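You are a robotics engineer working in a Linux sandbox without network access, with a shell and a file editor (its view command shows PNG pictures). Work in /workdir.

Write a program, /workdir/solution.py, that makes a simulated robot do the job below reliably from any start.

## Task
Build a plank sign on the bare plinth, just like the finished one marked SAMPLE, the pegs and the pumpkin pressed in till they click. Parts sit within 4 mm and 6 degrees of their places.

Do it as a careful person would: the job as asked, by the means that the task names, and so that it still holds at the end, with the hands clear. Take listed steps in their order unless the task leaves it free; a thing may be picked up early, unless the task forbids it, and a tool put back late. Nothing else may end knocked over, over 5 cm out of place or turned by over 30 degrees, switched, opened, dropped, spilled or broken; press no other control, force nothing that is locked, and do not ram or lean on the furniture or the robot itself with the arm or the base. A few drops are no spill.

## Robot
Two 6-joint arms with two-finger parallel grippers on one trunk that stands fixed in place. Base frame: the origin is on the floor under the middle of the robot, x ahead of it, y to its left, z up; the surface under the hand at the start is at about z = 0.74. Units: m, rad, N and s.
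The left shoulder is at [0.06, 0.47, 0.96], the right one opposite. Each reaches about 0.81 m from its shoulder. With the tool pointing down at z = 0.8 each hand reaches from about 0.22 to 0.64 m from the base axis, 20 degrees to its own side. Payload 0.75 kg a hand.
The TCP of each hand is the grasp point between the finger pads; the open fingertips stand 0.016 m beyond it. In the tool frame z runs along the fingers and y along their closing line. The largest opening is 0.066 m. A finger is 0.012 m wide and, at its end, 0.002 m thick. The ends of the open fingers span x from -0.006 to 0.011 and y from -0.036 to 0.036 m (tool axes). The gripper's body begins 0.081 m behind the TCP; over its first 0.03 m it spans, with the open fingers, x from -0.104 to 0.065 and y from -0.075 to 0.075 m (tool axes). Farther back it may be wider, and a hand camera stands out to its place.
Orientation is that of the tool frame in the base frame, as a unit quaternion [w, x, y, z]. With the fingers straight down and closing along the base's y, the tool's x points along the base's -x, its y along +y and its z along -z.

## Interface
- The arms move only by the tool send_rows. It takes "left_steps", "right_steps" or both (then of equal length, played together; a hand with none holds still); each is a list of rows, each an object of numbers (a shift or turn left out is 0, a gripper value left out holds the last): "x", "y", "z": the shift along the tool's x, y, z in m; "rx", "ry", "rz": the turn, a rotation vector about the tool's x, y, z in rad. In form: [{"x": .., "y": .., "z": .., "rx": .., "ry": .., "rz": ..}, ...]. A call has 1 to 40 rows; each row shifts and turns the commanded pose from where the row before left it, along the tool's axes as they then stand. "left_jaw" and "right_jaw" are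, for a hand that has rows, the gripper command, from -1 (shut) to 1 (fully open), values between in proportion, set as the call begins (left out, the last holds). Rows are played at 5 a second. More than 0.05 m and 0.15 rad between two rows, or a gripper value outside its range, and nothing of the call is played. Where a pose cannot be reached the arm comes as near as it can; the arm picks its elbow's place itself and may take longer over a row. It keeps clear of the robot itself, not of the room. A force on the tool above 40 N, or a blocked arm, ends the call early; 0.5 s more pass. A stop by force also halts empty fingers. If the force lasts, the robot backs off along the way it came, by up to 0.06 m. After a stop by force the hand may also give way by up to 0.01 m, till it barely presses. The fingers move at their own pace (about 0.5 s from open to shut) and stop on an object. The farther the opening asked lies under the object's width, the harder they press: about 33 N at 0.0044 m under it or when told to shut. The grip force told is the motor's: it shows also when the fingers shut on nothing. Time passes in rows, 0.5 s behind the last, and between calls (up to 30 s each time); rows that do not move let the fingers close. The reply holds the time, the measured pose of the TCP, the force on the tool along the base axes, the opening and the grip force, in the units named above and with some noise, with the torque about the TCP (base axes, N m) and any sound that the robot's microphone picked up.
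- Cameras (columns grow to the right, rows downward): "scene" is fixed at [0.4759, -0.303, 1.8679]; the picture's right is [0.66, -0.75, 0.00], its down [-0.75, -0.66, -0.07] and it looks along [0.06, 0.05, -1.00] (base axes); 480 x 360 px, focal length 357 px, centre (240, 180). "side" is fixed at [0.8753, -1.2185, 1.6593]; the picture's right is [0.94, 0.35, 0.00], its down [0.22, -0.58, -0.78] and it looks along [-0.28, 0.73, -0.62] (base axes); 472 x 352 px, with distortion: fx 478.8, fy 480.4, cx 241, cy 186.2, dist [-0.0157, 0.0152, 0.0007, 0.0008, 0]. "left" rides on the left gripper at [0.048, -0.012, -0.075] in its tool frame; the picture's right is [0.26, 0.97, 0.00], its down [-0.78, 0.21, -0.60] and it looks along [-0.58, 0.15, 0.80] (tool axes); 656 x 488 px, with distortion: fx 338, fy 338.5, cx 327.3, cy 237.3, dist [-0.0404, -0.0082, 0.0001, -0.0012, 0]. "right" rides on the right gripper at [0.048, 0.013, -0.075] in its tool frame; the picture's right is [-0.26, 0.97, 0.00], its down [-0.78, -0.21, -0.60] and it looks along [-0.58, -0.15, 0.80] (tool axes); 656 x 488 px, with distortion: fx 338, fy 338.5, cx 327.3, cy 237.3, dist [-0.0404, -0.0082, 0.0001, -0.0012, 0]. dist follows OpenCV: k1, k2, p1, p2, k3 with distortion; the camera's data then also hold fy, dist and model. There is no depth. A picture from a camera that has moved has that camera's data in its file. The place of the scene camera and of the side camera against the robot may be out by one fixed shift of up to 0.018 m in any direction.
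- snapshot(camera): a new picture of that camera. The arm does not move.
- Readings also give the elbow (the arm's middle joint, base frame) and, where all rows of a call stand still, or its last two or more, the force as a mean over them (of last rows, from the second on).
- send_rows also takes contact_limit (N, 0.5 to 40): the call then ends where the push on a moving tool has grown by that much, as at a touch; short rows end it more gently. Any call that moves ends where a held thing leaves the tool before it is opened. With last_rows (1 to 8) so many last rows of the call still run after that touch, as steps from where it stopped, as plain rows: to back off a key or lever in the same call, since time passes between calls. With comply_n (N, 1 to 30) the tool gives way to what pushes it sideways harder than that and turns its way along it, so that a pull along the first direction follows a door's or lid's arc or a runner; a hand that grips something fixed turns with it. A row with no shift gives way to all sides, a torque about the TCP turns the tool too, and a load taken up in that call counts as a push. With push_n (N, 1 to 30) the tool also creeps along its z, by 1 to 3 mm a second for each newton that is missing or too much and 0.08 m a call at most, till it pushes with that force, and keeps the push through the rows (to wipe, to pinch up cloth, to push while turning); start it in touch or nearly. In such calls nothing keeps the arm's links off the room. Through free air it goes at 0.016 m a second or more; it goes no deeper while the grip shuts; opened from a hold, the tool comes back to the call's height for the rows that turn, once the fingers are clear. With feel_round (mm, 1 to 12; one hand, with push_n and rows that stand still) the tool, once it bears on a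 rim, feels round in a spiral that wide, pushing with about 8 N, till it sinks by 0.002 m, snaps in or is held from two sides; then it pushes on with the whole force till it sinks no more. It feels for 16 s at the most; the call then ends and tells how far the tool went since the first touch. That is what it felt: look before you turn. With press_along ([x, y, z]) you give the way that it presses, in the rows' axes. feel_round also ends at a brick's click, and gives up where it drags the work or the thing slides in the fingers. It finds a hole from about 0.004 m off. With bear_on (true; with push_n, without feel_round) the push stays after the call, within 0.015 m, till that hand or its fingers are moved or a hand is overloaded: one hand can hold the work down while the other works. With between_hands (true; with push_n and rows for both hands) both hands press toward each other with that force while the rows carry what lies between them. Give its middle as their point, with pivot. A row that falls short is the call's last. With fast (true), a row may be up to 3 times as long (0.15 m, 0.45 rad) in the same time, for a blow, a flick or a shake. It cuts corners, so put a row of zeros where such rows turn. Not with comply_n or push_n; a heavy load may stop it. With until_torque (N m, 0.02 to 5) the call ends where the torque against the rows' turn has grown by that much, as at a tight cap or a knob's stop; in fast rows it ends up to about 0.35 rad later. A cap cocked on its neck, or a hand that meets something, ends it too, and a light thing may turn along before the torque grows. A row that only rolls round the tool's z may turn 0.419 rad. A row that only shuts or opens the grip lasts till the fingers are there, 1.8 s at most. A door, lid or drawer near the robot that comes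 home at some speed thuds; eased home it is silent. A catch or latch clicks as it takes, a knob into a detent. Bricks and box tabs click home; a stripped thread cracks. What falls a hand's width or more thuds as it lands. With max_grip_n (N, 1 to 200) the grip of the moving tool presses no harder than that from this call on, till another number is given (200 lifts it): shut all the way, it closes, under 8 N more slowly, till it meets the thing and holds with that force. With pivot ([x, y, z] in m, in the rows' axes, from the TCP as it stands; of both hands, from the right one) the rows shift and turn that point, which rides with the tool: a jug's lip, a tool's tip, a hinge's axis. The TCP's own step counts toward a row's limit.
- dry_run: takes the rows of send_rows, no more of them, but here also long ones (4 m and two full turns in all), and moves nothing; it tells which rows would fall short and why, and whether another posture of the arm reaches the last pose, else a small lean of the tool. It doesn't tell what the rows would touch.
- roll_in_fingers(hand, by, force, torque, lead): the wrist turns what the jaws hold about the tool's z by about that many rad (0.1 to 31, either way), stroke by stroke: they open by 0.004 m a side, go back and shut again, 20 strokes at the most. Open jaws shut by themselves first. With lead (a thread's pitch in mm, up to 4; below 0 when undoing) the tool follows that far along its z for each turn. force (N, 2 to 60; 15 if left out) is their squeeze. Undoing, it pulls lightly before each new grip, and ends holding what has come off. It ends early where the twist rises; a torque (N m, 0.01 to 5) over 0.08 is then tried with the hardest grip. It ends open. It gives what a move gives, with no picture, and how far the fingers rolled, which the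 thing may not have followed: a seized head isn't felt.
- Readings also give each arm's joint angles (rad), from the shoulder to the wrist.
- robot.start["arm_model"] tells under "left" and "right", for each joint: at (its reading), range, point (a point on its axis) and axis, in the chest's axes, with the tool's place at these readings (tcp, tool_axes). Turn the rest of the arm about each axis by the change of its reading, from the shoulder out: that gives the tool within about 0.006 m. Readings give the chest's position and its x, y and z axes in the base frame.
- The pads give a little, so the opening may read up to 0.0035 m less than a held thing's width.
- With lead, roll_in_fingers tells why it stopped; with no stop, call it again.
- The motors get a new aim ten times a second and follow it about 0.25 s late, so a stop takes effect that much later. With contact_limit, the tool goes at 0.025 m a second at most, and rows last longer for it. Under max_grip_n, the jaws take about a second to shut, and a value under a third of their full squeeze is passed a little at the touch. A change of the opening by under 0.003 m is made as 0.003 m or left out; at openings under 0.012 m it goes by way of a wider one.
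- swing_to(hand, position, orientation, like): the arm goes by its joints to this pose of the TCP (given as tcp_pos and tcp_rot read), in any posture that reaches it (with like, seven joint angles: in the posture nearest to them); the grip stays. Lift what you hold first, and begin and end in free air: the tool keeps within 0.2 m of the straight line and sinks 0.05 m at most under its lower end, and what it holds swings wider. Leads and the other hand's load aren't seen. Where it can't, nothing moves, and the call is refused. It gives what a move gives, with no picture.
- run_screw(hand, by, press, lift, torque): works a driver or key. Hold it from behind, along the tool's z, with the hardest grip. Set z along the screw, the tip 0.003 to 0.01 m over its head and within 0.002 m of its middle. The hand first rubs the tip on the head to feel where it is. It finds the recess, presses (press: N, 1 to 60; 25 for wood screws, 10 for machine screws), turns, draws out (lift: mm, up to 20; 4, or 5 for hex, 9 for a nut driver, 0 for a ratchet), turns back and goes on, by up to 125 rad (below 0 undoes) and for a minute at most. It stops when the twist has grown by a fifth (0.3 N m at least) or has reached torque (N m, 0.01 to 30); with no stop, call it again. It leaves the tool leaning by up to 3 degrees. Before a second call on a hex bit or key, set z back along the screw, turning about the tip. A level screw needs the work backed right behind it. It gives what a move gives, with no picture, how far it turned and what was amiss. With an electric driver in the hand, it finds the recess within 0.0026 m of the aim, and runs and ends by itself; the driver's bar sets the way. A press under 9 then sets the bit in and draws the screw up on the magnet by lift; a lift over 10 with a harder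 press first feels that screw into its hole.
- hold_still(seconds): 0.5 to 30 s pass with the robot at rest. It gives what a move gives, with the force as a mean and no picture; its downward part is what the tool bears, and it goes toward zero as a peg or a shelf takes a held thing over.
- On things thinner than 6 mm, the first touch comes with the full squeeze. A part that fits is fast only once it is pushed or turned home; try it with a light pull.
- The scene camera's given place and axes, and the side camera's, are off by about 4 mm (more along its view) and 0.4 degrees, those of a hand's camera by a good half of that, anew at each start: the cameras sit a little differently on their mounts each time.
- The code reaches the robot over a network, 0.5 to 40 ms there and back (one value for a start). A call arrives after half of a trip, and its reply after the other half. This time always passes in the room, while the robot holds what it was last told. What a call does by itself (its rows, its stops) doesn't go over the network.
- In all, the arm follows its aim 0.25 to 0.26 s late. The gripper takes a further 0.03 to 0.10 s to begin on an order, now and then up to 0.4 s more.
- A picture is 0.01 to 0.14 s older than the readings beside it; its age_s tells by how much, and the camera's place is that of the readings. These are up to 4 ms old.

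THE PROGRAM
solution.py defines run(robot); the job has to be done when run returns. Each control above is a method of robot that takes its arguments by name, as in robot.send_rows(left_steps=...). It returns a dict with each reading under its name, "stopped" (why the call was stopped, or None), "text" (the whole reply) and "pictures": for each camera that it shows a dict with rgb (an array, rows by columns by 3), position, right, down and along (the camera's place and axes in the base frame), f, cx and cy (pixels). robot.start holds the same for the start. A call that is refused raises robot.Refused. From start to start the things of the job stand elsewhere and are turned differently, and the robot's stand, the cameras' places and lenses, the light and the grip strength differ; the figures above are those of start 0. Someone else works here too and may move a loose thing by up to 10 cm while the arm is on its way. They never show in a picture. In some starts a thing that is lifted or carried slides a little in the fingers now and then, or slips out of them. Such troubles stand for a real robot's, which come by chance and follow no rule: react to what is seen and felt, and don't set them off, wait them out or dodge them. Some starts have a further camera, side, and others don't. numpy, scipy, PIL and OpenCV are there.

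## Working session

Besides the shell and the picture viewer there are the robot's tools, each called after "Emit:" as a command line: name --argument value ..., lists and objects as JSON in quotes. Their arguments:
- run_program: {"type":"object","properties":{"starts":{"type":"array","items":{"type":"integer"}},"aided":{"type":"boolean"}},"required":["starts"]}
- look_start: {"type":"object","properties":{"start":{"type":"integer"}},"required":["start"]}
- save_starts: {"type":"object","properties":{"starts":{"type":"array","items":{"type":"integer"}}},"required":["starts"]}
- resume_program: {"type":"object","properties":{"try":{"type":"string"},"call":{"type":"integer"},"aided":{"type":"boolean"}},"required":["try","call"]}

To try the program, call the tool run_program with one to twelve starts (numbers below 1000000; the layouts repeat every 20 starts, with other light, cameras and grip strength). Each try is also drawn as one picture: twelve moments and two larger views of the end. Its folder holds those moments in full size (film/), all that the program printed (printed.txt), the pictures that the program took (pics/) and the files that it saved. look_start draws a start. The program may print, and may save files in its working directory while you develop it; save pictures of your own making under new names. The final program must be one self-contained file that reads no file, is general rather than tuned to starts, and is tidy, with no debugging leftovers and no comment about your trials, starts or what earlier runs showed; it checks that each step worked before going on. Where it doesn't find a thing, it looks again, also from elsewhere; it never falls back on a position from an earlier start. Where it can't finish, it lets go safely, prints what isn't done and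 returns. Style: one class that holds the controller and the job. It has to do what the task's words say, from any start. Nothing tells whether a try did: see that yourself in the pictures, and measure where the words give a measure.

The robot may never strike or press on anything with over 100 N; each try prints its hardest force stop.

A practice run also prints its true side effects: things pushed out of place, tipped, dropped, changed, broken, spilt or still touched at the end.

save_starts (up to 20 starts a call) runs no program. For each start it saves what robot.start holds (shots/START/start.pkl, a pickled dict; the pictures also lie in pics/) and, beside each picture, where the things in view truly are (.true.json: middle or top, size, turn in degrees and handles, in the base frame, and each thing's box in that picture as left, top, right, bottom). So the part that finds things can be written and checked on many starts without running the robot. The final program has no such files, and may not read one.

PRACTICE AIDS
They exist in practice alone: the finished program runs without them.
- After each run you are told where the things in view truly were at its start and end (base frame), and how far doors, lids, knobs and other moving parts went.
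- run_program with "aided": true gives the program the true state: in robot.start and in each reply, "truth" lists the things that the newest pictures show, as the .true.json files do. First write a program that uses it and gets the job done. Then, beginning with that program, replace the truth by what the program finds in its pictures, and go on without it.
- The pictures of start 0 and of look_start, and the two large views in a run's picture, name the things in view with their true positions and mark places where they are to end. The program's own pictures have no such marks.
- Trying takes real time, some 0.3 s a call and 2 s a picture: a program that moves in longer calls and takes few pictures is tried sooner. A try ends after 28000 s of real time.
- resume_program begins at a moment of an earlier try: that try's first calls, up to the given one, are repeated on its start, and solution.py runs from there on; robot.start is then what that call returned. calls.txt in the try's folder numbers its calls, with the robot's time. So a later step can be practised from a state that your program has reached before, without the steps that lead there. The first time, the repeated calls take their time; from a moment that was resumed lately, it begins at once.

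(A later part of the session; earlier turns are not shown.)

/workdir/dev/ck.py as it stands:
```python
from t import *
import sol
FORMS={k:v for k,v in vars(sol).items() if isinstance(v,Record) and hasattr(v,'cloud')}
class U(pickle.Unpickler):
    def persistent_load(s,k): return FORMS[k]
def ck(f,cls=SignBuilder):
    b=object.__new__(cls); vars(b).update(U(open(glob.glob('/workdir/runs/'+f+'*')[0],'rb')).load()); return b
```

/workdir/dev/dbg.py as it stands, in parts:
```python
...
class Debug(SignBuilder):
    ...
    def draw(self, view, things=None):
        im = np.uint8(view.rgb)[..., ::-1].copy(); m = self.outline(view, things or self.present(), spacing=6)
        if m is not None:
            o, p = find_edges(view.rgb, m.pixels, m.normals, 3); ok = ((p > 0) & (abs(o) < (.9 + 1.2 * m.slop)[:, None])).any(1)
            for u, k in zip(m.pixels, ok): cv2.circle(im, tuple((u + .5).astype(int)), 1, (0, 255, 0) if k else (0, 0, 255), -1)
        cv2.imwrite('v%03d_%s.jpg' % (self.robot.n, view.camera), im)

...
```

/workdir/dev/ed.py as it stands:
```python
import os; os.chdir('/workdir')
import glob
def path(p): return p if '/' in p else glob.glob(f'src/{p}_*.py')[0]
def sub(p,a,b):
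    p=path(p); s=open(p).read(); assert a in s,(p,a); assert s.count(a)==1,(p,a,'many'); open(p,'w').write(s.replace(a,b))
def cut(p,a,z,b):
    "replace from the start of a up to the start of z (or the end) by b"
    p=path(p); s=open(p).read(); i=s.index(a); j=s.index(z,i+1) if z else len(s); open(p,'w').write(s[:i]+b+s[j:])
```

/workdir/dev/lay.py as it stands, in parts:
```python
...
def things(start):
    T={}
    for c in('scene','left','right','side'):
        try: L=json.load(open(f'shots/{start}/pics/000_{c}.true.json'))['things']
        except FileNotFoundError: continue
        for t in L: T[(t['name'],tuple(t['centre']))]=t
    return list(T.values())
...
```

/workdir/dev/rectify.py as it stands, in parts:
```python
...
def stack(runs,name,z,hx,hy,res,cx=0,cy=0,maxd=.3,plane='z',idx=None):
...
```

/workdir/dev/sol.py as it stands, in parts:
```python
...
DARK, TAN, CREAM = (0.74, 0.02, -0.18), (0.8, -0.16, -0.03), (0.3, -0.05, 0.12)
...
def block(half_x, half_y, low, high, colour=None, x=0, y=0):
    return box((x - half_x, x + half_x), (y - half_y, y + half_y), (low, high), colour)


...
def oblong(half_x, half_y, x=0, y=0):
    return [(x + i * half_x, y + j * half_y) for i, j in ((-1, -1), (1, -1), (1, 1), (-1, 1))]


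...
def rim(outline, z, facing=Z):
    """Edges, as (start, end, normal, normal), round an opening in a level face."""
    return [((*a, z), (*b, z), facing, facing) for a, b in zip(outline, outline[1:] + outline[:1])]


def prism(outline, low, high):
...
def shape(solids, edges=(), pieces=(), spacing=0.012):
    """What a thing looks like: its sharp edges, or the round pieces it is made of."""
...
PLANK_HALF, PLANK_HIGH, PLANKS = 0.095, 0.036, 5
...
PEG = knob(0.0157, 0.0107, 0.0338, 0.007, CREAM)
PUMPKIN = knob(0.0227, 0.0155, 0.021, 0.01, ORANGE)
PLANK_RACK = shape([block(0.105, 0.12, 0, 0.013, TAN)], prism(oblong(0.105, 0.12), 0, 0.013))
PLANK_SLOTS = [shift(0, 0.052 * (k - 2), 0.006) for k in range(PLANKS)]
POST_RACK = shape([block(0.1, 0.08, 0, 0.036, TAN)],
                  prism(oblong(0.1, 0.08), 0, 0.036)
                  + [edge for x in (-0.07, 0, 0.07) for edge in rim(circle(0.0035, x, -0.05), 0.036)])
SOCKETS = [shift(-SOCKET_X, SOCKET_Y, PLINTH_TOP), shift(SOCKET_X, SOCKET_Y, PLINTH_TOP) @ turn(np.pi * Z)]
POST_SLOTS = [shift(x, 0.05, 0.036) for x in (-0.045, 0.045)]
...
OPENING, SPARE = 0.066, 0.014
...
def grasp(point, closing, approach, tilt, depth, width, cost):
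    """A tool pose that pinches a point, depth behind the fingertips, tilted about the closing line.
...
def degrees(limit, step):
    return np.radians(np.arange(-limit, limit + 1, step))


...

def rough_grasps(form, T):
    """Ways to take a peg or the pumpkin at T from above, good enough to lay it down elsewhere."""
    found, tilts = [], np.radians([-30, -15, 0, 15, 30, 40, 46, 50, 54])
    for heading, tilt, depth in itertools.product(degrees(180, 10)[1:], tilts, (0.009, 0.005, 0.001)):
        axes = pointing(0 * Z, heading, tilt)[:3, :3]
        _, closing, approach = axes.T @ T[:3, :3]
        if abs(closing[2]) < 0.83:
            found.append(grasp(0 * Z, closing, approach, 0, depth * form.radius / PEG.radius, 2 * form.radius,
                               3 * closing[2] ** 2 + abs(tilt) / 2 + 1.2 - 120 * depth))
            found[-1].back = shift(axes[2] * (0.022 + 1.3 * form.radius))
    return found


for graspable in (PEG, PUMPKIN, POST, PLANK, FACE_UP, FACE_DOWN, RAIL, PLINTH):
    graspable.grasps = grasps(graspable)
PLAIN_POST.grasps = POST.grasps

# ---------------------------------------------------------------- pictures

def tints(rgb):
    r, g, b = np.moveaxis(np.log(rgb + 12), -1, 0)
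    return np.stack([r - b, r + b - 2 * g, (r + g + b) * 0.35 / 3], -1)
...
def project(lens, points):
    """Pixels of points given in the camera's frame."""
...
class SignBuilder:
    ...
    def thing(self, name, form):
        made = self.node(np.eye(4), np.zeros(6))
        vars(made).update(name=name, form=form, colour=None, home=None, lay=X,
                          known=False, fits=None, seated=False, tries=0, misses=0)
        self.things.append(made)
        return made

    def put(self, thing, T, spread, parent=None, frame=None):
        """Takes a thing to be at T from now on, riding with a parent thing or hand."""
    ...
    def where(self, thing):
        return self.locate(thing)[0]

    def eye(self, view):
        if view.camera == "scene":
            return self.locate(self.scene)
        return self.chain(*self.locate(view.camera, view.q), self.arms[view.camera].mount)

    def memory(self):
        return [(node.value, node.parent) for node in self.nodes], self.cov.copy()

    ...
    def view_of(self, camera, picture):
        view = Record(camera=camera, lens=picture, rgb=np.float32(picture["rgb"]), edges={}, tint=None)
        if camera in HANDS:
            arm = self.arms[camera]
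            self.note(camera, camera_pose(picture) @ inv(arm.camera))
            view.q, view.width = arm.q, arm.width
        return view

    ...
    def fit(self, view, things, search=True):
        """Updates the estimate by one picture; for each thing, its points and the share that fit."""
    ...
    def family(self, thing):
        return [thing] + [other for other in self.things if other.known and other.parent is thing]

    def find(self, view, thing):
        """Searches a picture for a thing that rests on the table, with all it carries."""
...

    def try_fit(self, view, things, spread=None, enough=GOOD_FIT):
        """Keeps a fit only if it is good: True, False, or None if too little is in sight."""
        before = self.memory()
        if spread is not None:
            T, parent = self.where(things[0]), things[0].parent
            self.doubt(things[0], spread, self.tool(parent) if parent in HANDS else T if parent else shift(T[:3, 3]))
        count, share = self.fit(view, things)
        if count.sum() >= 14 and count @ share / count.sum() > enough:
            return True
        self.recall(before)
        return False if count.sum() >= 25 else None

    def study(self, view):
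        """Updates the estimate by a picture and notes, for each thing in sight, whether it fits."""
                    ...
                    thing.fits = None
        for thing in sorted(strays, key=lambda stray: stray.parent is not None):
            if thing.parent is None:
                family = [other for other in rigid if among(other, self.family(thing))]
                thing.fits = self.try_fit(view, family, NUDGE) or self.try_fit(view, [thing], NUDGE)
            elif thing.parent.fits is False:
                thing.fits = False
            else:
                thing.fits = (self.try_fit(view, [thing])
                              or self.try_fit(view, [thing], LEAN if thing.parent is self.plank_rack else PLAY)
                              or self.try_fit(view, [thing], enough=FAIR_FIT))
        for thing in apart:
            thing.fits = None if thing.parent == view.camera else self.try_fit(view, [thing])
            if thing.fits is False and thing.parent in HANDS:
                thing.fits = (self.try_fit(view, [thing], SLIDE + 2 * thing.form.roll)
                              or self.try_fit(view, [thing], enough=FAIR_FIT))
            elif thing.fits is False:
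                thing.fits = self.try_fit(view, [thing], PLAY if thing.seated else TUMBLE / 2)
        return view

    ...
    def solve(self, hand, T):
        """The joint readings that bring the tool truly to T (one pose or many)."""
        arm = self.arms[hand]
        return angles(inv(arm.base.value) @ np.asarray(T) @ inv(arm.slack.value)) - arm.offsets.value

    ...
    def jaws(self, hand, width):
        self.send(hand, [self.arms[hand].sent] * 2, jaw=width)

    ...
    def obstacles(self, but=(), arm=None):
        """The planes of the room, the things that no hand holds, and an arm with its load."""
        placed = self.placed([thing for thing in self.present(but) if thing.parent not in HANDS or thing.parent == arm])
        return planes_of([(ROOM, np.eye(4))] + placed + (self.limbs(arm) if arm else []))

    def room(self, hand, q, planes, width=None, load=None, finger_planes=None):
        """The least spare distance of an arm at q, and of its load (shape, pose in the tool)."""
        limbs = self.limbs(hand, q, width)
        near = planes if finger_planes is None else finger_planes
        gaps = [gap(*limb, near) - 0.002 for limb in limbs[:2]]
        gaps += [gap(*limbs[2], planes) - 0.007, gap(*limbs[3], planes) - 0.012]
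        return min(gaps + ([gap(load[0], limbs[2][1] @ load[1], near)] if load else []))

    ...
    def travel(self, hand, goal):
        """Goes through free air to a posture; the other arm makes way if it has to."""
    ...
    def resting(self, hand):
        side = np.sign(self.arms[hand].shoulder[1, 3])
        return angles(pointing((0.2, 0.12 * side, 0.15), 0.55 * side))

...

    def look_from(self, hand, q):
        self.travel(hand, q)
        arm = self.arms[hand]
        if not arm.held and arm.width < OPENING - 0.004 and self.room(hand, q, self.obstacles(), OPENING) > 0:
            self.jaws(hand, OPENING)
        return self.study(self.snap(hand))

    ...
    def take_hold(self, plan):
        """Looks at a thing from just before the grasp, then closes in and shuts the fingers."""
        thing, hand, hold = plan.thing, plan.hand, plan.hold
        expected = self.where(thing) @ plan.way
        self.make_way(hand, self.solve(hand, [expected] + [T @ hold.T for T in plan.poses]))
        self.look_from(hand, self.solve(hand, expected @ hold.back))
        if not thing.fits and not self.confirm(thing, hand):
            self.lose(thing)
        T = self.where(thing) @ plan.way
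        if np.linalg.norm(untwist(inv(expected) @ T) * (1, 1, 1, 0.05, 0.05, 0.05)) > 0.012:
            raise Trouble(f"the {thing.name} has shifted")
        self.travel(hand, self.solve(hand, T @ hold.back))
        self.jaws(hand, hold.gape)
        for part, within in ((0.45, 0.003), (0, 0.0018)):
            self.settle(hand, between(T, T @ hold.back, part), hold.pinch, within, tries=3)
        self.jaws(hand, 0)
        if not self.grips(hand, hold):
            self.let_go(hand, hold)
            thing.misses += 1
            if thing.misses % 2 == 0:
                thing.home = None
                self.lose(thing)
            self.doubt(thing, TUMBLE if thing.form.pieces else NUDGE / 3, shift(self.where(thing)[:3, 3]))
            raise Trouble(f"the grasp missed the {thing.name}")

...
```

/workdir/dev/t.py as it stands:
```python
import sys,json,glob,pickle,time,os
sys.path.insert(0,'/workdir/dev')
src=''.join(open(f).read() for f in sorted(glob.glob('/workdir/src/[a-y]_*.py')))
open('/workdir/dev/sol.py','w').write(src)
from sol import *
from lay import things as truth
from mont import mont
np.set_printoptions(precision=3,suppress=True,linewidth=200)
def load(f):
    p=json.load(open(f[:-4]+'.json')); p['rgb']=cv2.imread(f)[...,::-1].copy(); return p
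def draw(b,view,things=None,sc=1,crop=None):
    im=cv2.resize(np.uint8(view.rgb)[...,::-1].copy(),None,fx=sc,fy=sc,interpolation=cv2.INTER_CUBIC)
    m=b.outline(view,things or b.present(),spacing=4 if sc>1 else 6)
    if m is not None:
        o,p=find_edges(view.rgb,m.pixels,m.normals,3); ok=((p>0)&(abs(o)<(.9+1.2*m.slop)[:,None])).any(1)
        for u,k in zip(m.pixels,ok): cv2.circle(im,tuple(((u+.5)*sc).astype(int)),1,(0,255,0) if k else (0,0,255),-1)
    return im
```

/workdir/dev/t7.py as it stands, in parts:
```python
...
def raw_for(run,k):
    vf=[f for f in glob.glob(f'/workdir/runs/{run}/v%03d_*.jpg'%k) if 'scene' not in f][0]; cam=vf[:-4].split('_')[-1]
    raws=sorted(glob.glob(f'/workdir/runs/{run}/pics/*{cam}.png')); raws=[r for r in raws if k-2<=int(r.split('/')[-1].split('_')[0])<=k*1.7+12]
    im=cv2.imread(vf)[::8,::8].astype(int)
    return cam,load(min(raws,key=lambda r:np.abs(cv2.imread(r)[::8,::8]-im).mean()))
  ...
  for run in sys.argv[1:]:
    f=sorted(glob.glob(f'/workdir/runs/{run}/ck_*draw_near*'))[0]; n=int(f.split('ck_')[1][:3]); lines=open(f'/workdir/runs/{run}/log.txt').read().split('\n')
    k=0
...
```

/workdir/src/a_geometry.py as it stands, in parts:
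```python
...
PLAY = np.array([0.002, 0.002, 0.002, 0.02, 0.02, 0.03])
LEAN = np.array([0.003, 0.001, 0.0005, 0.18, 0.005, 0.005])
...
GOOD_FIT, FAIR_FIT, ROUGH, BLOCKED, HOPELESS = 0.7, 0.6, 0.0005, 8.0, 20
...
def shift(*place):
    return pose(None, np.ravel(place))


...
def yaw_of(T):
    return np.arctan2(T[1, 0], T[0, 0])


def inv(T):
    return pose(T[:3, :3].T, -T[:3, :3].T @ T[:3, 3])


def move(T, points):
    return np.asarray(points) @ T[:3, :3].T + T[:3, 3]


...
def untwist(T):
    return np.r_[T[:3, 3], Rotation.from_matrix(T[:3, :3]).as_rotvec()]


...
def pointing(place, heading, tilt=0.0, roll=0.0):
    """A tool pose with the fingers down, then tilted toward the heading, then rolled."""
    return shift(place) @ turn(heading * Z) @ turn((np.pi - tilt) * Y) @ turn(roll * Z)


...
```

View /workdir/dev/a.png

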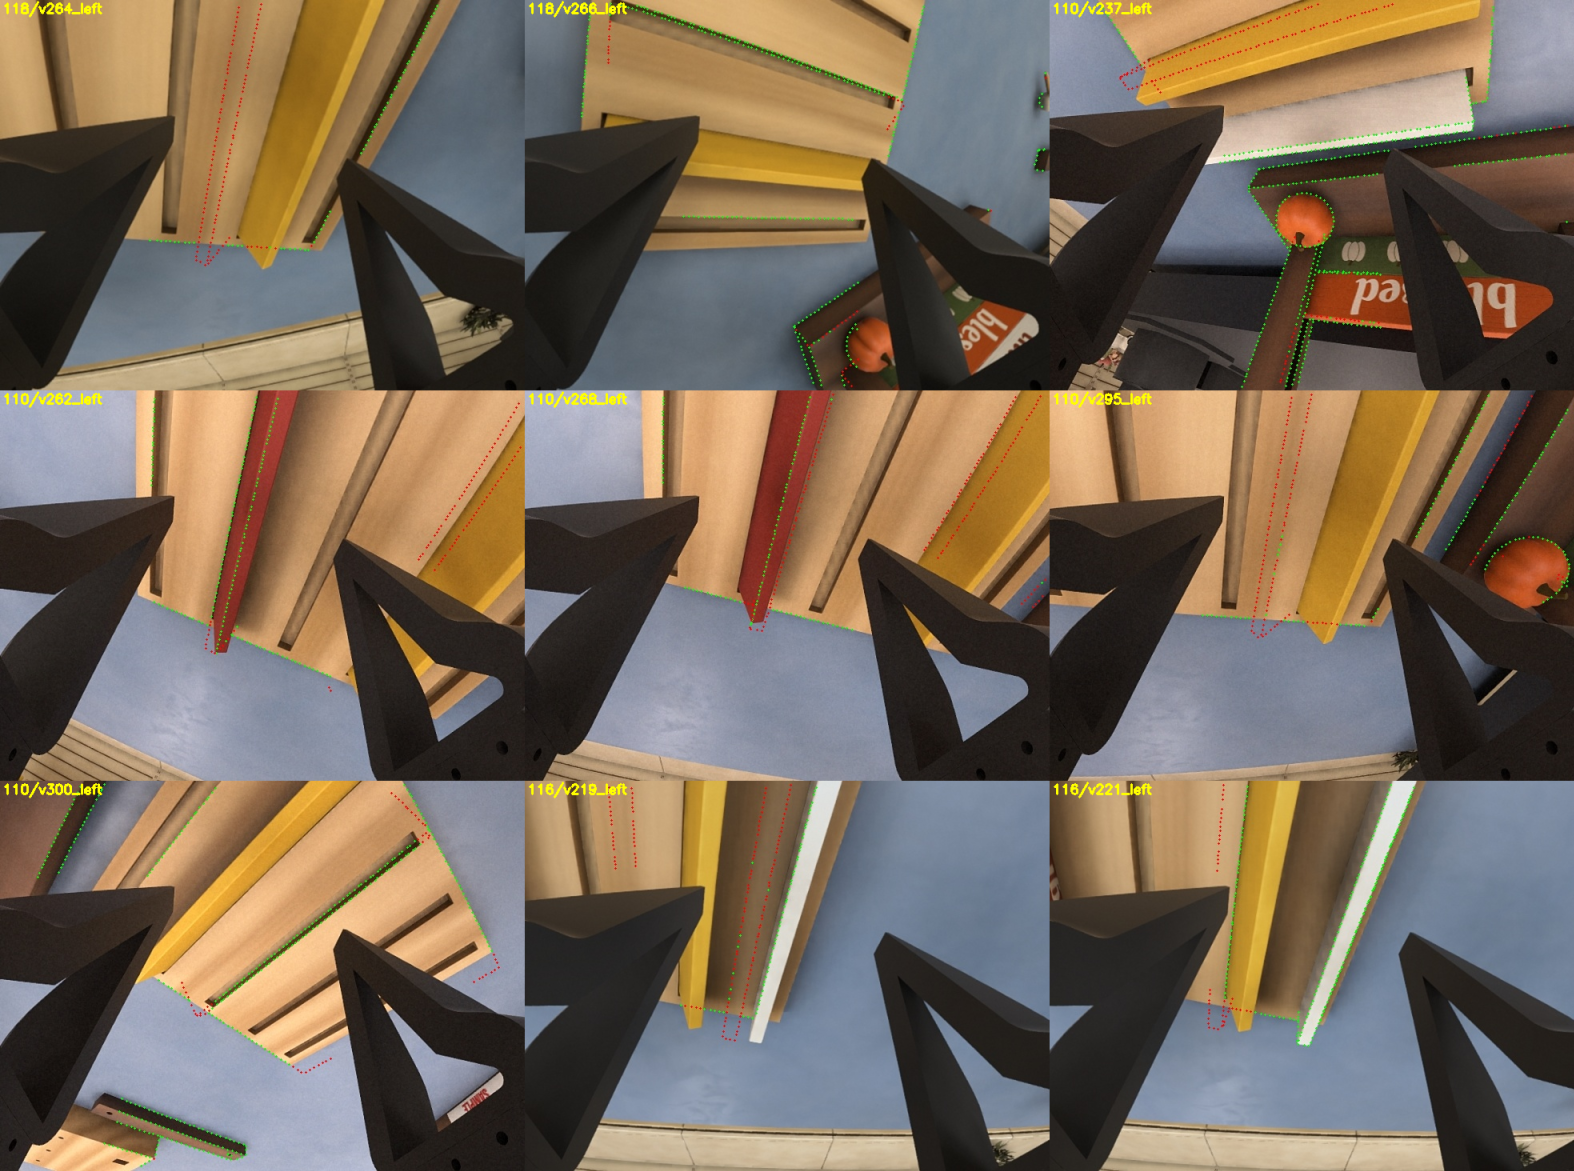

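```bash
cd /workdir/dev; cat > c3.py <<'E'
from t7 import *
ims=[]
for run,ckn,k in (('044_start110','ck_292',300),('044_start118','ck_261',266)):
    b=ck(run+'/'+ckn); b0=ck(run+'/ck_*draw_near'); v=b.view_of(*raw_for(run,k))
    t=b.plank_rack; print(b.where(t)[:3,3],b0.where(b0.plank_rack)[:3,3])
    b.put(t,b0.where(b0.plank_rack),(.002,.002,.0002,.001,.001,.01))
    for p in b.planks:
        if p.parent is t: p.value=p.home[1]
    print(b.fit(v,b.family(t)+[b.plinth]),b.where(t)[:3,3])
    M=inv(b.eye(v)[0])@b.where(t)
    xs=np.arange(-.115,.115,.00025); ys=np.arange(-.13,.13,.00025)
    P=np.stack(list(np.meshgrid(xs,ys))+[np.full((len(ys),len(xs)),.013)],-1)
    px=project(v.lens,move(M,P)).astype(np.float32); im=cv2.remap(np.uint8(v.rgb)[...,::-1].copy(),px[...,0],px[...,1],cv2.INTER_CUBIC)
    g=im.mean(2); prof=g[:,360:560].mean(1); d=np.gradient(prof)
    print([ (round(ys[i]*1e3,1),round(d[i],1)) for i in range(1,len(d)-1) if abs(d[i])>2.5 and abs(d[i])>=abs(d[i-1]) and abs(d[i])>abs(d[i+1])])
    for y0 in (0,.052):
        prof=g[np.abs(ys-y0)<.002].mean(0); d=np.gradient(prof)
        print([ (round(xs[i]*1e3,1),round(d[i],1)) for i in range(1,len(d)-1) if abs(d[i])>2.5 and abs(d[i])>=abs(d[i-1]) and abs(d[i])>abs(d[i+1])])
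    ims.append(cv2.resize(im,None,fx=.7,fy=.7))
cv2.imwrite('a.png',np.hstack(ims))
E
python c3.py | sed 's/np.float64//g'
```

```text
[0.463 0.098 0.74 ] [0.457 0.092 0.74 ]
(array([117,  96,  68]), array([0.974, 0.   , 0.912])) [0.459 0.094 0.74 ]
[((-120.2), (13.0)), ((-109.5), (-36.6)), ((-108.7), (16.9)), ((-106.2), (4.9)), ((-101.2), (-2.8)), ((-100.0), (-3.7)), ((-99.2), (26.1)), ((-67.5), (-4.0)), ((-66.5), (27.0)), ((-59.0), (4.5)), ((-57.7), (-8.7)), ((-48.0), (-22.3)), ((-47.2), (35.8)), ((-5.5), (-4.4)), ((-1.5), (-4.4)), ((1.5), (-18.3)), ((2.5), (3.4)), ((3.8), (-3.0)), ((4.8), (38.3)), ((6.0), (-3.0)), ((46.8), (-9.9)), ((52.0), (-5.7)), ((57.0), (13.9)), ((99.0), (-3.0))]
[((-105.0), (13.3)), ((-104.2), (-2.8)), ((-97.2), (-38.0)), ((-95.5), (7.0)), ((-56.2), (2.9)), ((-47.5), (2.7)), ((-33.5), (2.5)), ((-15.7), (-2.6)), ((-9.2), (-2.8)), ((-5.5), (-2.7)), ((9.3), (3.1)), ((12.0), (-3.1)), ((21.5), (3.1)), ((23.8), (-2.9)), ((76.3), (2.6)), ((79.5), (-3.3)), ((87.3), (-3.2)), ((89.0), (-4.1)), ((92.0), (-6.6)), ((95.8), (-2.5)), ((97.3), (35.0)), ((98.8), (-2.8)), ((105.3), (-10.1))]
[((-106.0), (-3.0)), ((-105.2), (9.1)), ((-97.5), (-33.8)), ((-96.2), (-2.7)), ((-95.5), (3.6)), ((-89.0), (2.5)), ((-78.0), (2.8)), ((-68.2), (2.6)), ((-41.2), (2.5)), ((-40.5), (-5.1)), ((-35.2), (-6.5)), ((-3.7), (7.1)), ((-1.2), (-3.0)), ((0.8), (-2.6)), ((77.3), (2.7)), ((91.8), (-3.8)), ((95.8), (-3.7)), ((97.3), (30.1)), ((99.0), (-3.6)), ((105.3), (-4.9))]
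[0.545 0.158 0.74 ] [0.533 0.162 0.74 ]
(array([99, 35, 31]), array([0.747, 0.429, 0.839])) [0.533 0.162 0.74 ]
[((-107.5), (7.8)), ((-96.5), (-19.0)), ((-94.0), (9.3)), ((-86.5), (9.1)), ((-61.5), (17.9)), ((-53.7), (-6.7)), ((-37.0), (-2.5)), ((-35.5), (-3.1)), ((-34.5), (14.7)), ((7.3), (-7.1)), ((12.8), (-3.2)), ((15.8), (-9.8)), ((17.5), (28.6)), ((43.8), (-2.8)), ((59.3), (-2.9))]
[((-105.0), (16.4)), ((105.3), (-3.3))]
[((-5.0), (4.2)), ((-3.0), (3.7)), ((-2.2), (3.7)), ((-1.2), (3.7)), ((0.0), (3.6)), ((0.8), (4.0)), ((2.0), (3.8)), ((2.5), (3.8)), ((3.0), (3.9)), ((105.3), (-2.5))]
```

View /workdir/dev/a.png

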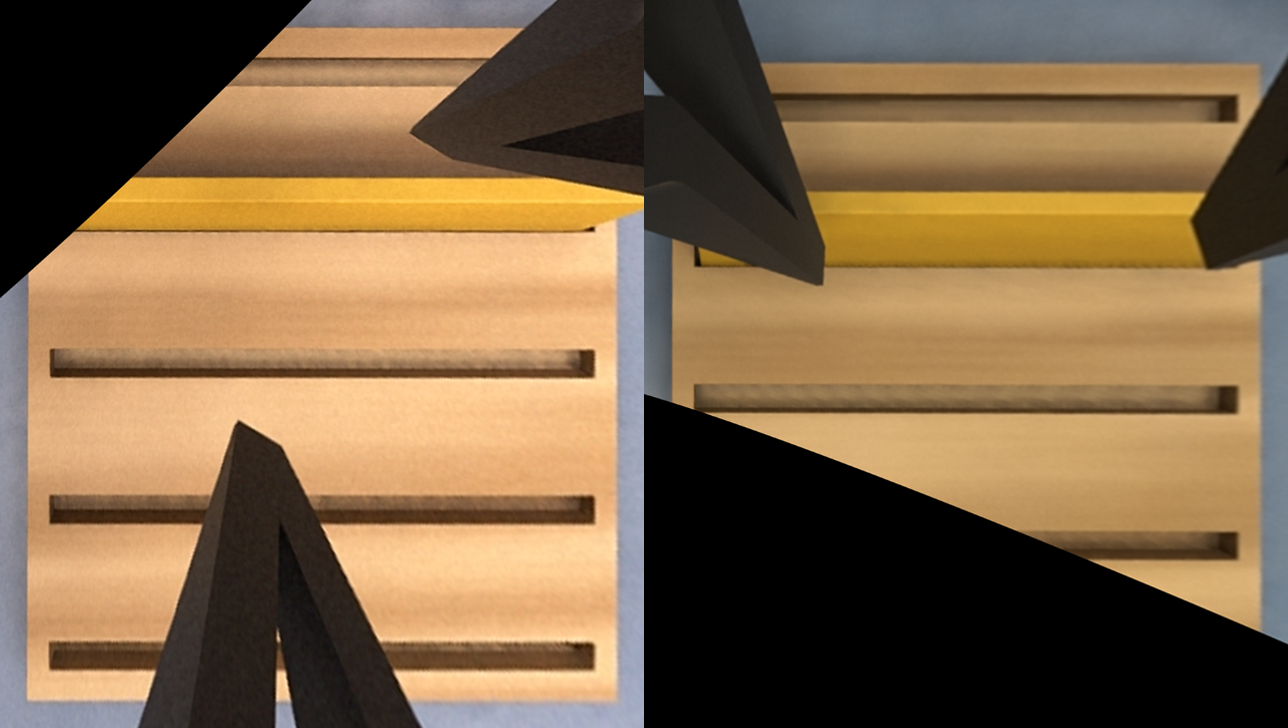

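```bash
cd /workdir/dev; cat > e_.py <<'E'
from ed import *
sub('b','''PLANK_RACK = shape([block(0.105, 0.12, 0, 0.013, TAN)], prism(oblong(0.105, 0.12), 0, 0.013))
PLANK_SLOTS = [shift(0, 0.052 * (k - 2), 0.006) for k in range(PLANKS)]
''','''PLANK_SLOTS = [shift(0, 0.052 * (k - 2), 0.006) for k in range(PLANKS)]
PLANK_RACK = shape([block(0.105, 0.12, 0, 0.013, TAN)],
                   prism(oblong(0.105, 0.12), 0, 0.013)
                   + [edge for slot in PLANK_SLOTS for edge in rim(oblong(0.0973, 0.005, y=slot[1, 3]), 0.013)])
''')
cut('b','def rough_grasps','for graspable in','''def rough_grasps(form, T):
    """Ways to take a peg or the pumpkin at T from above, good enough to lay it down elsewhere.

    Where the fingers have to close along its shaft, they take the head by its rim.
    """
    found, tilts = [], np.radians([-30, -15, 0, 15, 30, 40, 46, 50, 54])
    for heading, tilt in itertools.product(degrees(180, 10)[1:], tilts):
        axes = pointing(0 * Z, heading, tilt)[:3, :3]
        _, closing, approach = axes.T @ T[:3, :3]
        along = abs(closing[2])
        pinches = [(depth * form.radius / PEG.radius, 2 * form.radius, 3 * along ** 2 + 1.2 - 120 * depth)
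                   for depth in (0.009, 0.005, 0.001) if along < 0.83]
        if along > 0.88:
            pinches = [(-0.003, 2 * form.half_height + 0.002, 13 - 10 * along)]
        for depth, width, cost in pinches:
            found.append(grasp(0 * Z, closing, approach, 0, depth, width, cost + abs(tilt) / 2))
            found[-1].back = shift(axes[2] * (0.022 + 1.3 * form.radius))
    return found


''')
sub('e','''                thing.fits = (self.try_fit(view, [thing])
                              or self.try_fit(view, [thing], LEAN if thing.parent is self.plank_rack else PLAY)
                              or self.try_fit(view, [thing], enough=FAIR_FIT))
''','''                racked = thing.parent is self.plank_rack
                thing.fits = (self.try_fit(view, [thing])
                              or self.try_fit(view, [thing], LEAN if racked else PLAY, homed=racked)
                              or self.try_fit(view, [thing], enough=FAIR_FIT))
''')
sub('e','''    def try_fit(self, view, things, spread=None, enough=GOOD_FIT):
        """Keeps a fit only if it is good: True, False, or None if too little is in sight."""
        before = self.memory()
''','''    def try_fit(self, view, things, spread=None, enough=GOOD_FIT, homed=False):
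        """Keeps a fit only if it is good: True, False, or None if too little is in sight.

        The first thing may be doubted by a spread, about its estimate or about its home.
        """
        before = self.memory()
        if homed:
            things[0].value = things[0].home[1]
''')
sub('f','''        self.travel(hand, q)
        arm = self.arms[hand]
        if not arm.held and arm.width < OPENING - 0.004 and self.room(hand, q, self.obstacles(), OPENING) > 0:
            self.jaws(hand, OPENING)
''','''        """Goes to a posture and studies its picture, with the fingers wide open if there is room for that."""
        arm, roomy = self.arms[hand], self.room(hand, q, self.obstacles(), OPENING) > 0.006
        if not arm.held and not roomy and arm.width > gape + 0.004:
            self.jaws(hand, gape)
        self.travel(hand, q)
        if not arm.held and roomy and arm.width < OPENING - 0.004:
            self.jaws(hand, OPENING)
''')
sub('f','def look_from(self, hand, q):','def look_from(self, hand, q, gape=OPENING):')
sub('i','self.look_from(hand, self.solve(hand, expected @ hold.back))','self.look_from(hand, self.solve(hand, expected @ hold.back), hold.gape)')
sub('i','''        self.travel(hand, self.solve(hand, T @ hold.back))
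        self.jaws(hand, hold.gape)
''','''        self.jaws(hand, hold.gape)
        self.travel(hand, self.solve(hand, T @ hold.back))
''')
E
python e_.py; cat > c4.py <<'E'
from t7 import *
# rack finding in real overviews, and the troubled close views
for f in sorted(glob.glob('/workdir/runs/04[34]*/pics/006_scene.png')):
    run=f.split('/')[-3]; b0=ck(run+'/'+sorted(os.path.basename(x) for x in glob.glob(f'/workdir/runs/{run}/ck_*'))[0])
    b=ck(run+'/'+sorted(os.path.basename(x) for x in glob.glob(f'/workdir/runs/{run}/ck_*'))[0]); t=b.plank_rack; old=b.where(t)
    v=b.view_of('scene',load(f))
    for p,s in zip(sorted(b.planks,key=lambda p:p.value[1,3]),PLANK_SLOTS): p.colour=None; p.value=s
    for h,a in b.arms.items(): a.q=b.resting(h)
    t.known=False; t.value=np.eye(4); r=b.find(v,t); n,s=b.fit(v,b.family(t))
    print(run,r,np.round(untwist(inv(old)@b.where(t))*1e3),n,s)
ims=[]
for run,ckn,ks in (('044_start110','ck_292',(295,298,300)),('044_start118','ck_261',(264,266)),('044_start116','ck_216',(219,221)),('044_start110','ck_2[23]*mount_plank',(237,))):
    b=ck(run+'/'+ckn)
    for k in ks:
        v=b.view_of(*raw_for(run,k)); b.study(v); print(run,k,b.where(b.plank_rack)[:3,3],[(t.name,t.fits) for t in b.family(b.plank_rack)]); ims.append(cv2.resize(draw(b,v),None,fx=.6,fy=.6))
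ims+=[ims[0]*0]*(-len(ims)%4); cv2.imwrite('a.png',np.vstack([np.hstack(ims[k:k+4]) for k in range(0,len(ims),4)]))
E
python c4.py
```

```text
043_start40 True [ 0.  0.  0.  1.  0. -2.] [153  26  26  25  23  25] [0.961 1.    1.    1.    1.    1.   ]
043_start42 True [-0. -0.  0.  1. -0. -0.] [139  26  27  25  25  25] [0.871 1.    0.926 0.92  0.96  0.96 ]
043_start47 True [ 0. -0.  0. -1.  0. -0.] [147  24  24  25  25  24] [0.952 1.    1.    1.    0.96  0.75 ]
043_start78 True [ 4. 34. -0.  1.  0. -1.] [143  25  26  24  24  24] [0.902 1.    1.    1.    0.875 0.833]
044_start109 True [-0.  0.  0. -0. -0.  2.] [155  27  27  29  28  29] [0.8   1.    1.    0.897 0.964 0.759]
044_start111 True [11. 33. -0.  1.  0. 14.] [171  29  31  29  31  30] [0.877 1.    1.    0.862 0.968 0.8  ]
044_start112 True [-0.  0. -0.  0. -1.  0.] [132  25  27  26  27  26] [0.924 1.    0.963 0.962 1.    0.808]
044_start116 True [ 1. 35.  0.  0.  0.  5.] [140  25  25  25  25  26] [0.857 1.    1.    0.92  0.96  0.846]
044_start117 True [-0.  0.  0.  0.  0.  1.] [156  28  30  29  29  28] [0.923 1.    1.    0.724 0.966 0.964]
044_start118 True [ 4. 38.  0.  1. -0. -3.] [104  23  22  22  22  21] [0.817 0.957 1.    0.545 0.864 1.   ]
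044_start110 295 [0.463 0.098 0.74 ] [('plank rack', False), ('plank', False)]
044_start110 298 [0.461 0.097 0.74 ] [('plank rack', True), ('plank', False)]
044_start110 300 [0.46  0.096 0.74 ] [('plank rack', True), ('plank', True)]
044_start118 264 [0.545 0.158 0.74 ] [('plank rack', False), ('plank', False)]
044_start118 266 [0.544 0.157 0.74 ] [('plank rack', True), ('plank', False)]
044_start116 219 [0.598 0.373 0.74 ] [('plank rack', True), ('plank', True), ('plank', False), ('plank', None)]
044_start116 221 [0.598 0.373 0.74 ] [('plank rack', True), ('plank', True), ('plank', True), ('plank', None)]
044_start110 237 [0.469 0.093 0.74 ] [('plank rack', True), ('plank', True), ('plank', False), ('plank', None)]
```

View /workdir/dev/a.png

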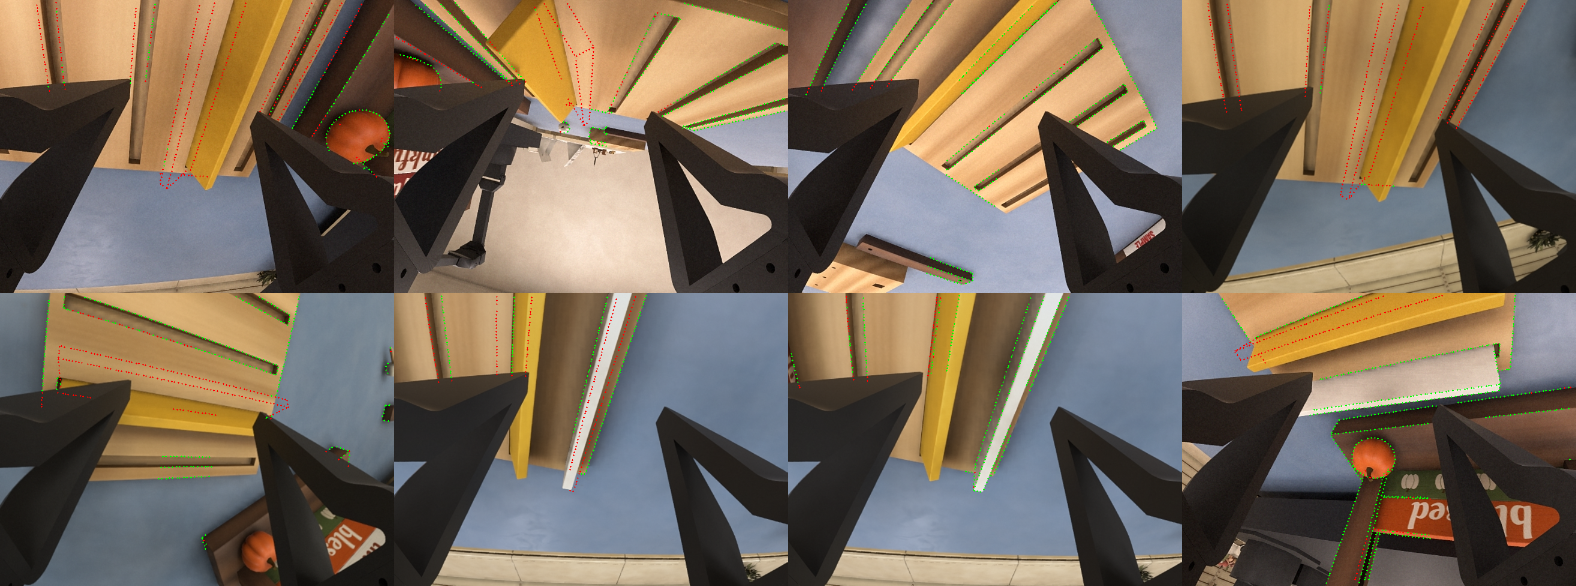

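```bash
cd /workdir/dev; for r in 118 110 116; do echo == $r; awk '/draw_rack/{f=1} f' ../runs/044_start$r/log.txt | grep "see .* left\|mount\|hold" | cut -c1-95 | sed 's/mm//;s/deg//;s/ at \[.*skew/ skew/' | tr '\n' ';' | sed 's/  */ /g' | cut -c1-2300; echo; done; python - <<'E'
from ck import *
for r in ('118','110','116'):
    print(r)
    for f in sorted(glob.glob(f'/workdir/runs/044_start{r}/ck_*'))[:14]:
        b=ck(f.split('runs/')[1]); t=b.plank_rack
        print('  ',f.split('/')[-1][3:-4],b.where(t)[:2,3],'%.1f'%np.degrees(yaw_of(b.where(t))),np.round(b.arms['left'].offsets.value*1e3),[ (round(np.degrees(untwist(p.value)[3])),round(p.value[0,3]*1e3)) for p in b.planks if p.parent is t])
E
```

```text
== 118
 hold left cost 0.2 skew 0; see 48 left d 0.4 0.1 ok: 5 bad: []; see 61 left d 0.4 0.2 ok: 7 bad: []; hold right cost 0.0 skew 0;> mount pumpkin @76 t=239;!! 76 the pumpkin is not where it should be @ mount>mount>fetch>lose;> mount pumpkin @76 t=239;!! 83 the pumpkin can't be moved to a better place @ mount>mount>fetch>park;> mount post @83 t=273; hold right cost 1.0 skew 0; see 95 left d 1.0 0.1 ok: 4 bad: []; see 100 left d 0.3 0.1 ok: 4 bad: []; see 105 left d 0.2 0.0 ok: 4 bad: [];> mount post @105 t=336; hold right cost 0.8 skew 0; see 120 left d 0.3 0.1 ok: 4 bad: []; see 126 left d 0.2 0.0 ok: 4 bad: []; see 131 left d 0.1 0.0 ok: 4 bad: [];> mount pumpkin @131 t=395; hold right cost 5.3 skew 0; hold left cost 2.5 skew 10; see 152 left d 1.4 0.1 ok: 5 bad: [];> mount plank @177 t=528; hold left cost 0.6 skew 0; see 181 left d 0.4 0.1 ok: 7 bad: [];> mount plank @198 t=596; hold left cost 2.8 skew 28; see 200 left d 0.6 0.0 ok: 3 bad: [];> mount plank @219 t=653; hold left cost 0.7 skew 22; see 222 left d 0.3 0.0 ok: 5 bad: [];> mount plank @240 t=707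; hold left cost 0.8 skew 18; see 243 left d 0.8 0.1 ok: 3 bad: ['plank'];> mount plank @261 t=759; hold left cost 2.4 skew 8; see 264 left d 0.0 0.0 ok: 2 bad: ['plank']; see 266 left d 0.7 0.1 ok: 5 bad: [];!! 266 the plank has shifted @ mount>mount>fetch>pick>grab>take_hold>take_hold;> mount plank @266 t=773;!! 266 the plank can't be moved to a better place @ mount>mount>fetch>park;

== 110
 hold right cost 2.7 skew 0; hold right cost 0.0 skew 0; hold right cost 0.0 skew 0;> mount pumpkin @87 t=268; hold right cost 2.2 skew 0; hold right cost 1.3 skew 0; see 117 left d 1.0 0.1 ok: 6 bad: []; see 120 left d 1.2 0.1 ok: 9 bad: []; see 125 left d 0.3 0.0 ok: 10 bad: [];> mount post @130 t=392; hold right cost 1.0 skew 0; see 144 left d 0.7 0.1 ok: 6 bad: []; see 148 left d 0.1 0.0 ok: 6 bad: []; see 153 left d 0.2 0.0 ok: 6 bad: [];> mount post @153 t=451; hold right cost 0.6 skew 0; see 166 left d 0.7 0.1 ok: 8 bad: []; see 169 left d 1.2 0.0 ok: 8 bad: []; see 174 left d 0.1 0.0 ok: 8 bad: []; see 179 left d 0.1 0.0 ok: 8 bad: [];> mount plank @179 t=520; hold left cost 0.4 skew 0; see 183 left d 0.3 0.1 ok: 8 bad: [];> mount plank @206 t=607; hold left cost 2.4 skew 15; see 210 left d 0.7 0.1 ok: 4 bad: [];> mount plank @228 t=669; hold left cost 0.2 skew 0; see 232 left d 0.4 0.1 ok: 7 bad: ['plank']; see 234 left d 0.4 0.1 ok: 7 bad: ['plank', 'plank']; see 237 left d 0.5 0.1 ok: 8 bad: ['plank'];!! 237 the plank has shifted @ mount>mount>fetch>pick>grab>take_hold>take_hold;> mount plank @237 t=702; hold left cost 1.4 skew 17; see 239 left d 0.2 0.0 ok: 7 bad: [];> mount plank @258 t=760; hold left cost 0.7 skew 17; see 262 left d 0.0 0.0 ok: 3 bad: ['plank'];!! 262 the plank has shifted @ mount>mount>fetch>pick>grab>take_hold>take_hold;> mount plank @262 t=771; hold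 left cost 1.8 skew 5; see 264 left d 0.1 0.0 ok: 2 bad: ['plank', 'plank']; see 266 left d 0.2 0.0 ok: 5 bad: ['plank'];!! 266 the plank has shifted @ mount>mount>fetch>pick>grab>take_hold>take_hold;> mount plank @266 t=780; hold left cost 1.2 skew 5; see 268 left d 0.1 0.0 ok: 2 bad: ['plank', 'plank']; see 270 left d 0.1 0.0 ok: 4 bad: ['plank', 'plank']; see 272 left d 0.4 0.1 ok: 4 bad: ['plank'];> mount plank @292 t=862; hold left cost 2.7 skew 9; see 295 left d 0.1 0.0 ok: 3 bad: ['plinth', 'post', 'plank']; see 298 left d 0.3 0.1 ok: 5 bad: ['plinth', 'plank']; see 300 left d 0.4 0.0 ok: 6 bad: [];!! 300 the plank has shifted @ mount>mount>fetch>pick>grab>take_hold>take_hold;> mount plank @300 t=889;!! 300 the plank can't be moved to a better place @ mount>mount>fetch>park;

== 116
 hold left cost 0.2 skew 0; see 49 left d 1.0 0.1 ok: 7 bad: []; see 60 left d 0.7 0.1 ok: 8 bad: []; hold left cost 0.0 skew 0; see 62 left d 0.9 0.1 ok: 5 bad: []; see 73 left d 0.6 0.1 ok: 5 bad: [];> mount pumpkin @73 t=223; hold right cost 5.8 skew 0; hold right cost 1.6 skew 0;!! 93 the pumpkin has shifted @ mount>mount>fetch>pick>grab>take_hold>take_hold;> mount pumpkin @93 t=290; hold right cost 1.9 skew 1; see 105 left d 0.3 0.1 ok: 6 bad: []; see 107 left d 0.6 0.1 ok: 5 bad: []; see 110 left d 0.2 0.0 ok: 4 bad: []; see 114 left d 0.1 0.0 ok: 4 bad: [];> mount post @120 t=375; hold right cost 0.9 skew 0; see 134 left d 0.2 0.0 ok: 4 bad: []; see 138 left d 0.2 0.0 ok: 4 bad: []; see 143 left d 0.2 0.0 ok: 4 bad: [];> mount post @143 t=431; hold right cost 0.7 skew 0; see 156 left d 0.4 0.1 ok: 7 bad: []; see 159 left d 1.0 0.1 ok: 6 bad: []; see 164 left d 0.2 0.0 ok: 6 bad: []; see 169 left d 0.1 0.0 ok: 6 bad: [];> mount plank @169 t=502; hold left cost 0.3 skew 0; see 173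 left d 0.5 0.0 ok: 7 bad: [];> mount plank @193 t=573; hold left cost 2.2 skew 20; see 196 left d 0.3 0.1 ok: 4 bad: [];> mount plank @216 t=640; hold left cost 0.2 skew 0; see 219 left d 0.0 0.0 ok: 3 bad: ['plank'];!! 219 the plank has shifted @ mount>mount>fetch>pick>grab>take_hold>take_hold;> mount plank @219 t=649; hold left cost 0.4 skew 0; see 221 left d 0.1 0.0 ok: 3 bad: ['plank'];!! 221 the plank has shifted @ mount>mount>fetch>pick>grab>take_hold>take_hold;> mount plank @221 t=650; hold left cost 0.5 skew 1; see 223 left d 0.0 0.0 ok: 3 bad: ['plank'];!! 223 the plank has shifted @ mount>mount>fetch>pick>grab>take_hold>take_hold;> mount plank @223 t=652; hold left cost 0.5 skew 1; see 225 left d 0.4 0.1 ok: 4 bad: [];!! 225 the plank has shifted @ mount>mount>fetch>pick>grab>take_hold>take_hold;> mount plank @225 t=654; hold left cost 0.2 skew 1; see 227 left d 0.1 0.0 ok: 4 bad: [];> mount plank @243 t=698; hold left cost 0.9 skew 18; see 246 left d 0.9 0.2 ok: 3 bad: [];> mount plank @264 t=753; hold left cost 1.2 skew 18; see 267 left d 0.1 0.0 ok: 3 bad: [];> mount rail @285 t=806; hold left cost 1.0 skew 0; see 288 left d 0.4 0.0 ok: 3 bad: [];> mount peg @307 t=859;!! 307 the peg is not where it should be @ mount>mount>fetch>lose;> mount peg @307 t=859;!! 314 th

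118
   061_drag [0.533 0.162] -112.7 [ 22.   3. -10. -43.   8. -39.] [(-1, 0), (0, 0), (0, 0), (0, 0), (0, 0)]
   061_draw_near [0.533 0.162] -112.7 [ 22.   3. -10. -43.   8. -39.] [(-1, 0), (0, 0), (0, 0), (0, 0), (0, 0)]
   076_mount_pumpkin [0.533 0.162] -112.7 [ 22.   3. -10. -43.   8. -38.] [(-1, 0), (0, 0), (0, 0), (0, 0), (0, 0)]
   083_mount_post [0.533 0.162] -112.7 [ 23.   3. -10. -43.   8. -38.] [(-1, 0), (0, 0), (0, 0), (0, 0), (0, 0)]
   105_mount_post [0.533 0.162] -112.6 [ 23.   2.  -9. -42.   8. -39.] [(-1, 0), (0, 0), (0, 0), (0, 0), (0, 0)]
   131_mount_pumpkin [0.533 0.162] -112.7 [ 23.   1.  -8. -42.   8. -39.] [(-1, 0), (0, 0), (0, 0), (0, 0), (0, 0)]
   177_mount_plank [0.534 0.163] -112.7 [ 22.  -0.  -7. -42.   8. -39.] [(0, 0), (0, 0), (0, -1), (0, 0), (0, 0)]
   198_mount_plank [0.534 0.163] -112.7 [ 22.  -0.  -7. -42.   8. -40.] [(0, 0), (0, -1), (0, 0), (0, 0)]
   219_mount_plank [0.545 0.158] -112.2 [ 22.   0.  -7. -42.   8. -42.] [(22, -1), (0, 0), (0, 0)]
   240_mount_plank [0.545 0.158] -112.2 [ 22.   0.  -7. -42.   8. -44.] [(22, 2), (-31, 0)]
   261_mount_plank [0.545 0.158] -112.3 [ 22.   0.  -7. -42.   8. -45.] [(-32, 0)]
   266_mount_plank [0.564 0.149] -112.4 [ 22.   0.  -7. -42.   8. -45.] [(-61, -1)]
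   268_end [0.564 0.149] -112.4 [ 22.   0.  -7. -42.   8. -45.] [(-61, -1)]
110
   043_draw_near [0.457 0.092] -94.9 [  6.  -3.   4. -24. -21.   1.] [(0, 0), (-1, 0), (0, 0), (0, 0), (0, 0)]
   058_drag [0.457 0.092] -94.9 [  6.  -3.   4. -24. -21.   1.] [(0, 0), (-1, 0), (0, 0), (0, 0), (0, 0)]
   074_drag [0.461 0.095] -95.5 [  5.  -3.   4. -24. -21.   1.] [(0, 0), (-1, 0), (0, 0), (0, 0), (0, 0)]
   087_mount_pumpkin [0.461 0.095] -95.5 [  6.  -4.   4. -24. -21.   1.] [(0, 0), (-1, 0), (0, 0), (0, 0), (0, 0)]
   130_mount_post [0.462 0.095] -95.6 [  5.   0.   1. -24. -21.   2.] [(0, 0), (-1, 0), (0, 0), (0, 0), (0, 0)]
   153_mount_post [0.462 0.095] -95.6 [  6.   0.   0. -24. -21.   2.] [(0, 0), (-1, 0), (0, 0), (0, 0), (0, 0)]
   179_mount_plank [0.462 0.096] -95.6 [  5.   0.   1. -24. -21.   2.] [(0, 0), (-1, 0), (0, 0), (0, 0), (0, 0)]
   206_mount_plank [0.462 0.095] -95.5 [  5.   0.   1. -24. -21.   2.] [(-1, 0), (0, 0), (0, 0), (0, 0)]
   228_mount_plank [0.455 0.095] -94.9 [  5.   0.   1. -24. -21.   3.] [(0, 0), (0, 0), (0, 0)]
   237_mount_plank [0.469 0.093] -94.6 [  5.   0.   1. -24. -21.   3.] [(25, -1), (0, 0), (0, 0)]
   258_mount_plank [0.468 0.094] -94.4 [  6.   0.   1. -24. -21.   2.] [(21, 4), (-42, -1)]
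   262_mount_plank [0.457 0.096] -94.3 [  6.   0.   1. -24. -21.   2.] [(-7, 1), (-42, -1)]
   266_mount_plank [0.457 0.095] -94.3 [  6.   0.   1. -24. -21.   2.] [(5, -4), (-42, -1)]
   292_mount_plank [0.463 0.098] -94.3 [  6.   0.   1. -24. -21.   2.] [(-41, -2)]
116
   060_drag [0.592 0.375] -100.4 [-15.   1.   5.  76.  19.  20.] [(0, 0), (0, 0), (0, -1), (0, 0), (0, 0)]
   060_draw_near [0.592 0.375] -100.4 [-15.   1.   5.  76.  19.  20.] [(0, 0), (0, 0), (0, -1), (0, 0), (0, 0)]
   073_mount_pumpkin [0.592 0.375] -100.4 [-15.   1.   5.  76.  19.  20.] [(0, 0), (0, 0), (0, -1), (0, 0), (0, 0)]
   093_mount_pumpkin [0.591 0.375] -100.6 [-18.   1.   5.  76.  19.  20.] [(0, 0), (0, 0), (0, -1), (0, 0), (0, 0)]
   120_mount_post [0.591 0.375] -100.6 [-19.   2.   5.  76.  19.  21.] [(0, 0), (0, 0), (0, -1), (0, 0), (0, 0)]
   143_mount_post [0.591 0.375] -100.6 [-19.   2.   5.  76.  19.  20.] [(0, 0), (0, 0), (0, -1), (0, 0), (0, 0)]
   169_mount_plank [0.591 0.375] -100.6 [-19.   0.   6.  76.  19.  21.] [(0, 0), (0, 0), (0, -1), (0, 0), (0, 0)]
   193_mount_plank [0.592 0.373] -101.0 [-19.   0.   6.  76.  19.  21.] [(0, 0), (0, -1), (0, 0), (0, 0)]
   216_mount_plank [0.6   0.371] -101.4 [-19.   0.   6.  76.  19.  21.] [(0, -1), (0, 1), (0, 0)]
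   219_mount_plank [0.616 0.37 ] -100.8 [-19.   0.   6.  76.  19.  21.] [(0, -1), (0, 1), (0, 0)]
   221_mount_plank [0.602 0.372] -100.7 [-19.   0.   6.  76.  19.  21.] [(1, 0), (0, 1), (0, 0)]
   223_mount_plank [0.616 0.37 ] -100.8 [-19.   0.   6.  76.  19.  21.] [(1, 0), (0, 1), (0, 0)]
   225_mount_plank [0.603 0.373] -100.8 [-19.   0.   6.  76.  19.  21.] [(1, 0), (0, 1), (26, -1)]
   243_mount_plank [0.603 0.372] -100.6 [-19.   1.   6.  76.  19.  20.] [(26, 0), (26, 1)]
```

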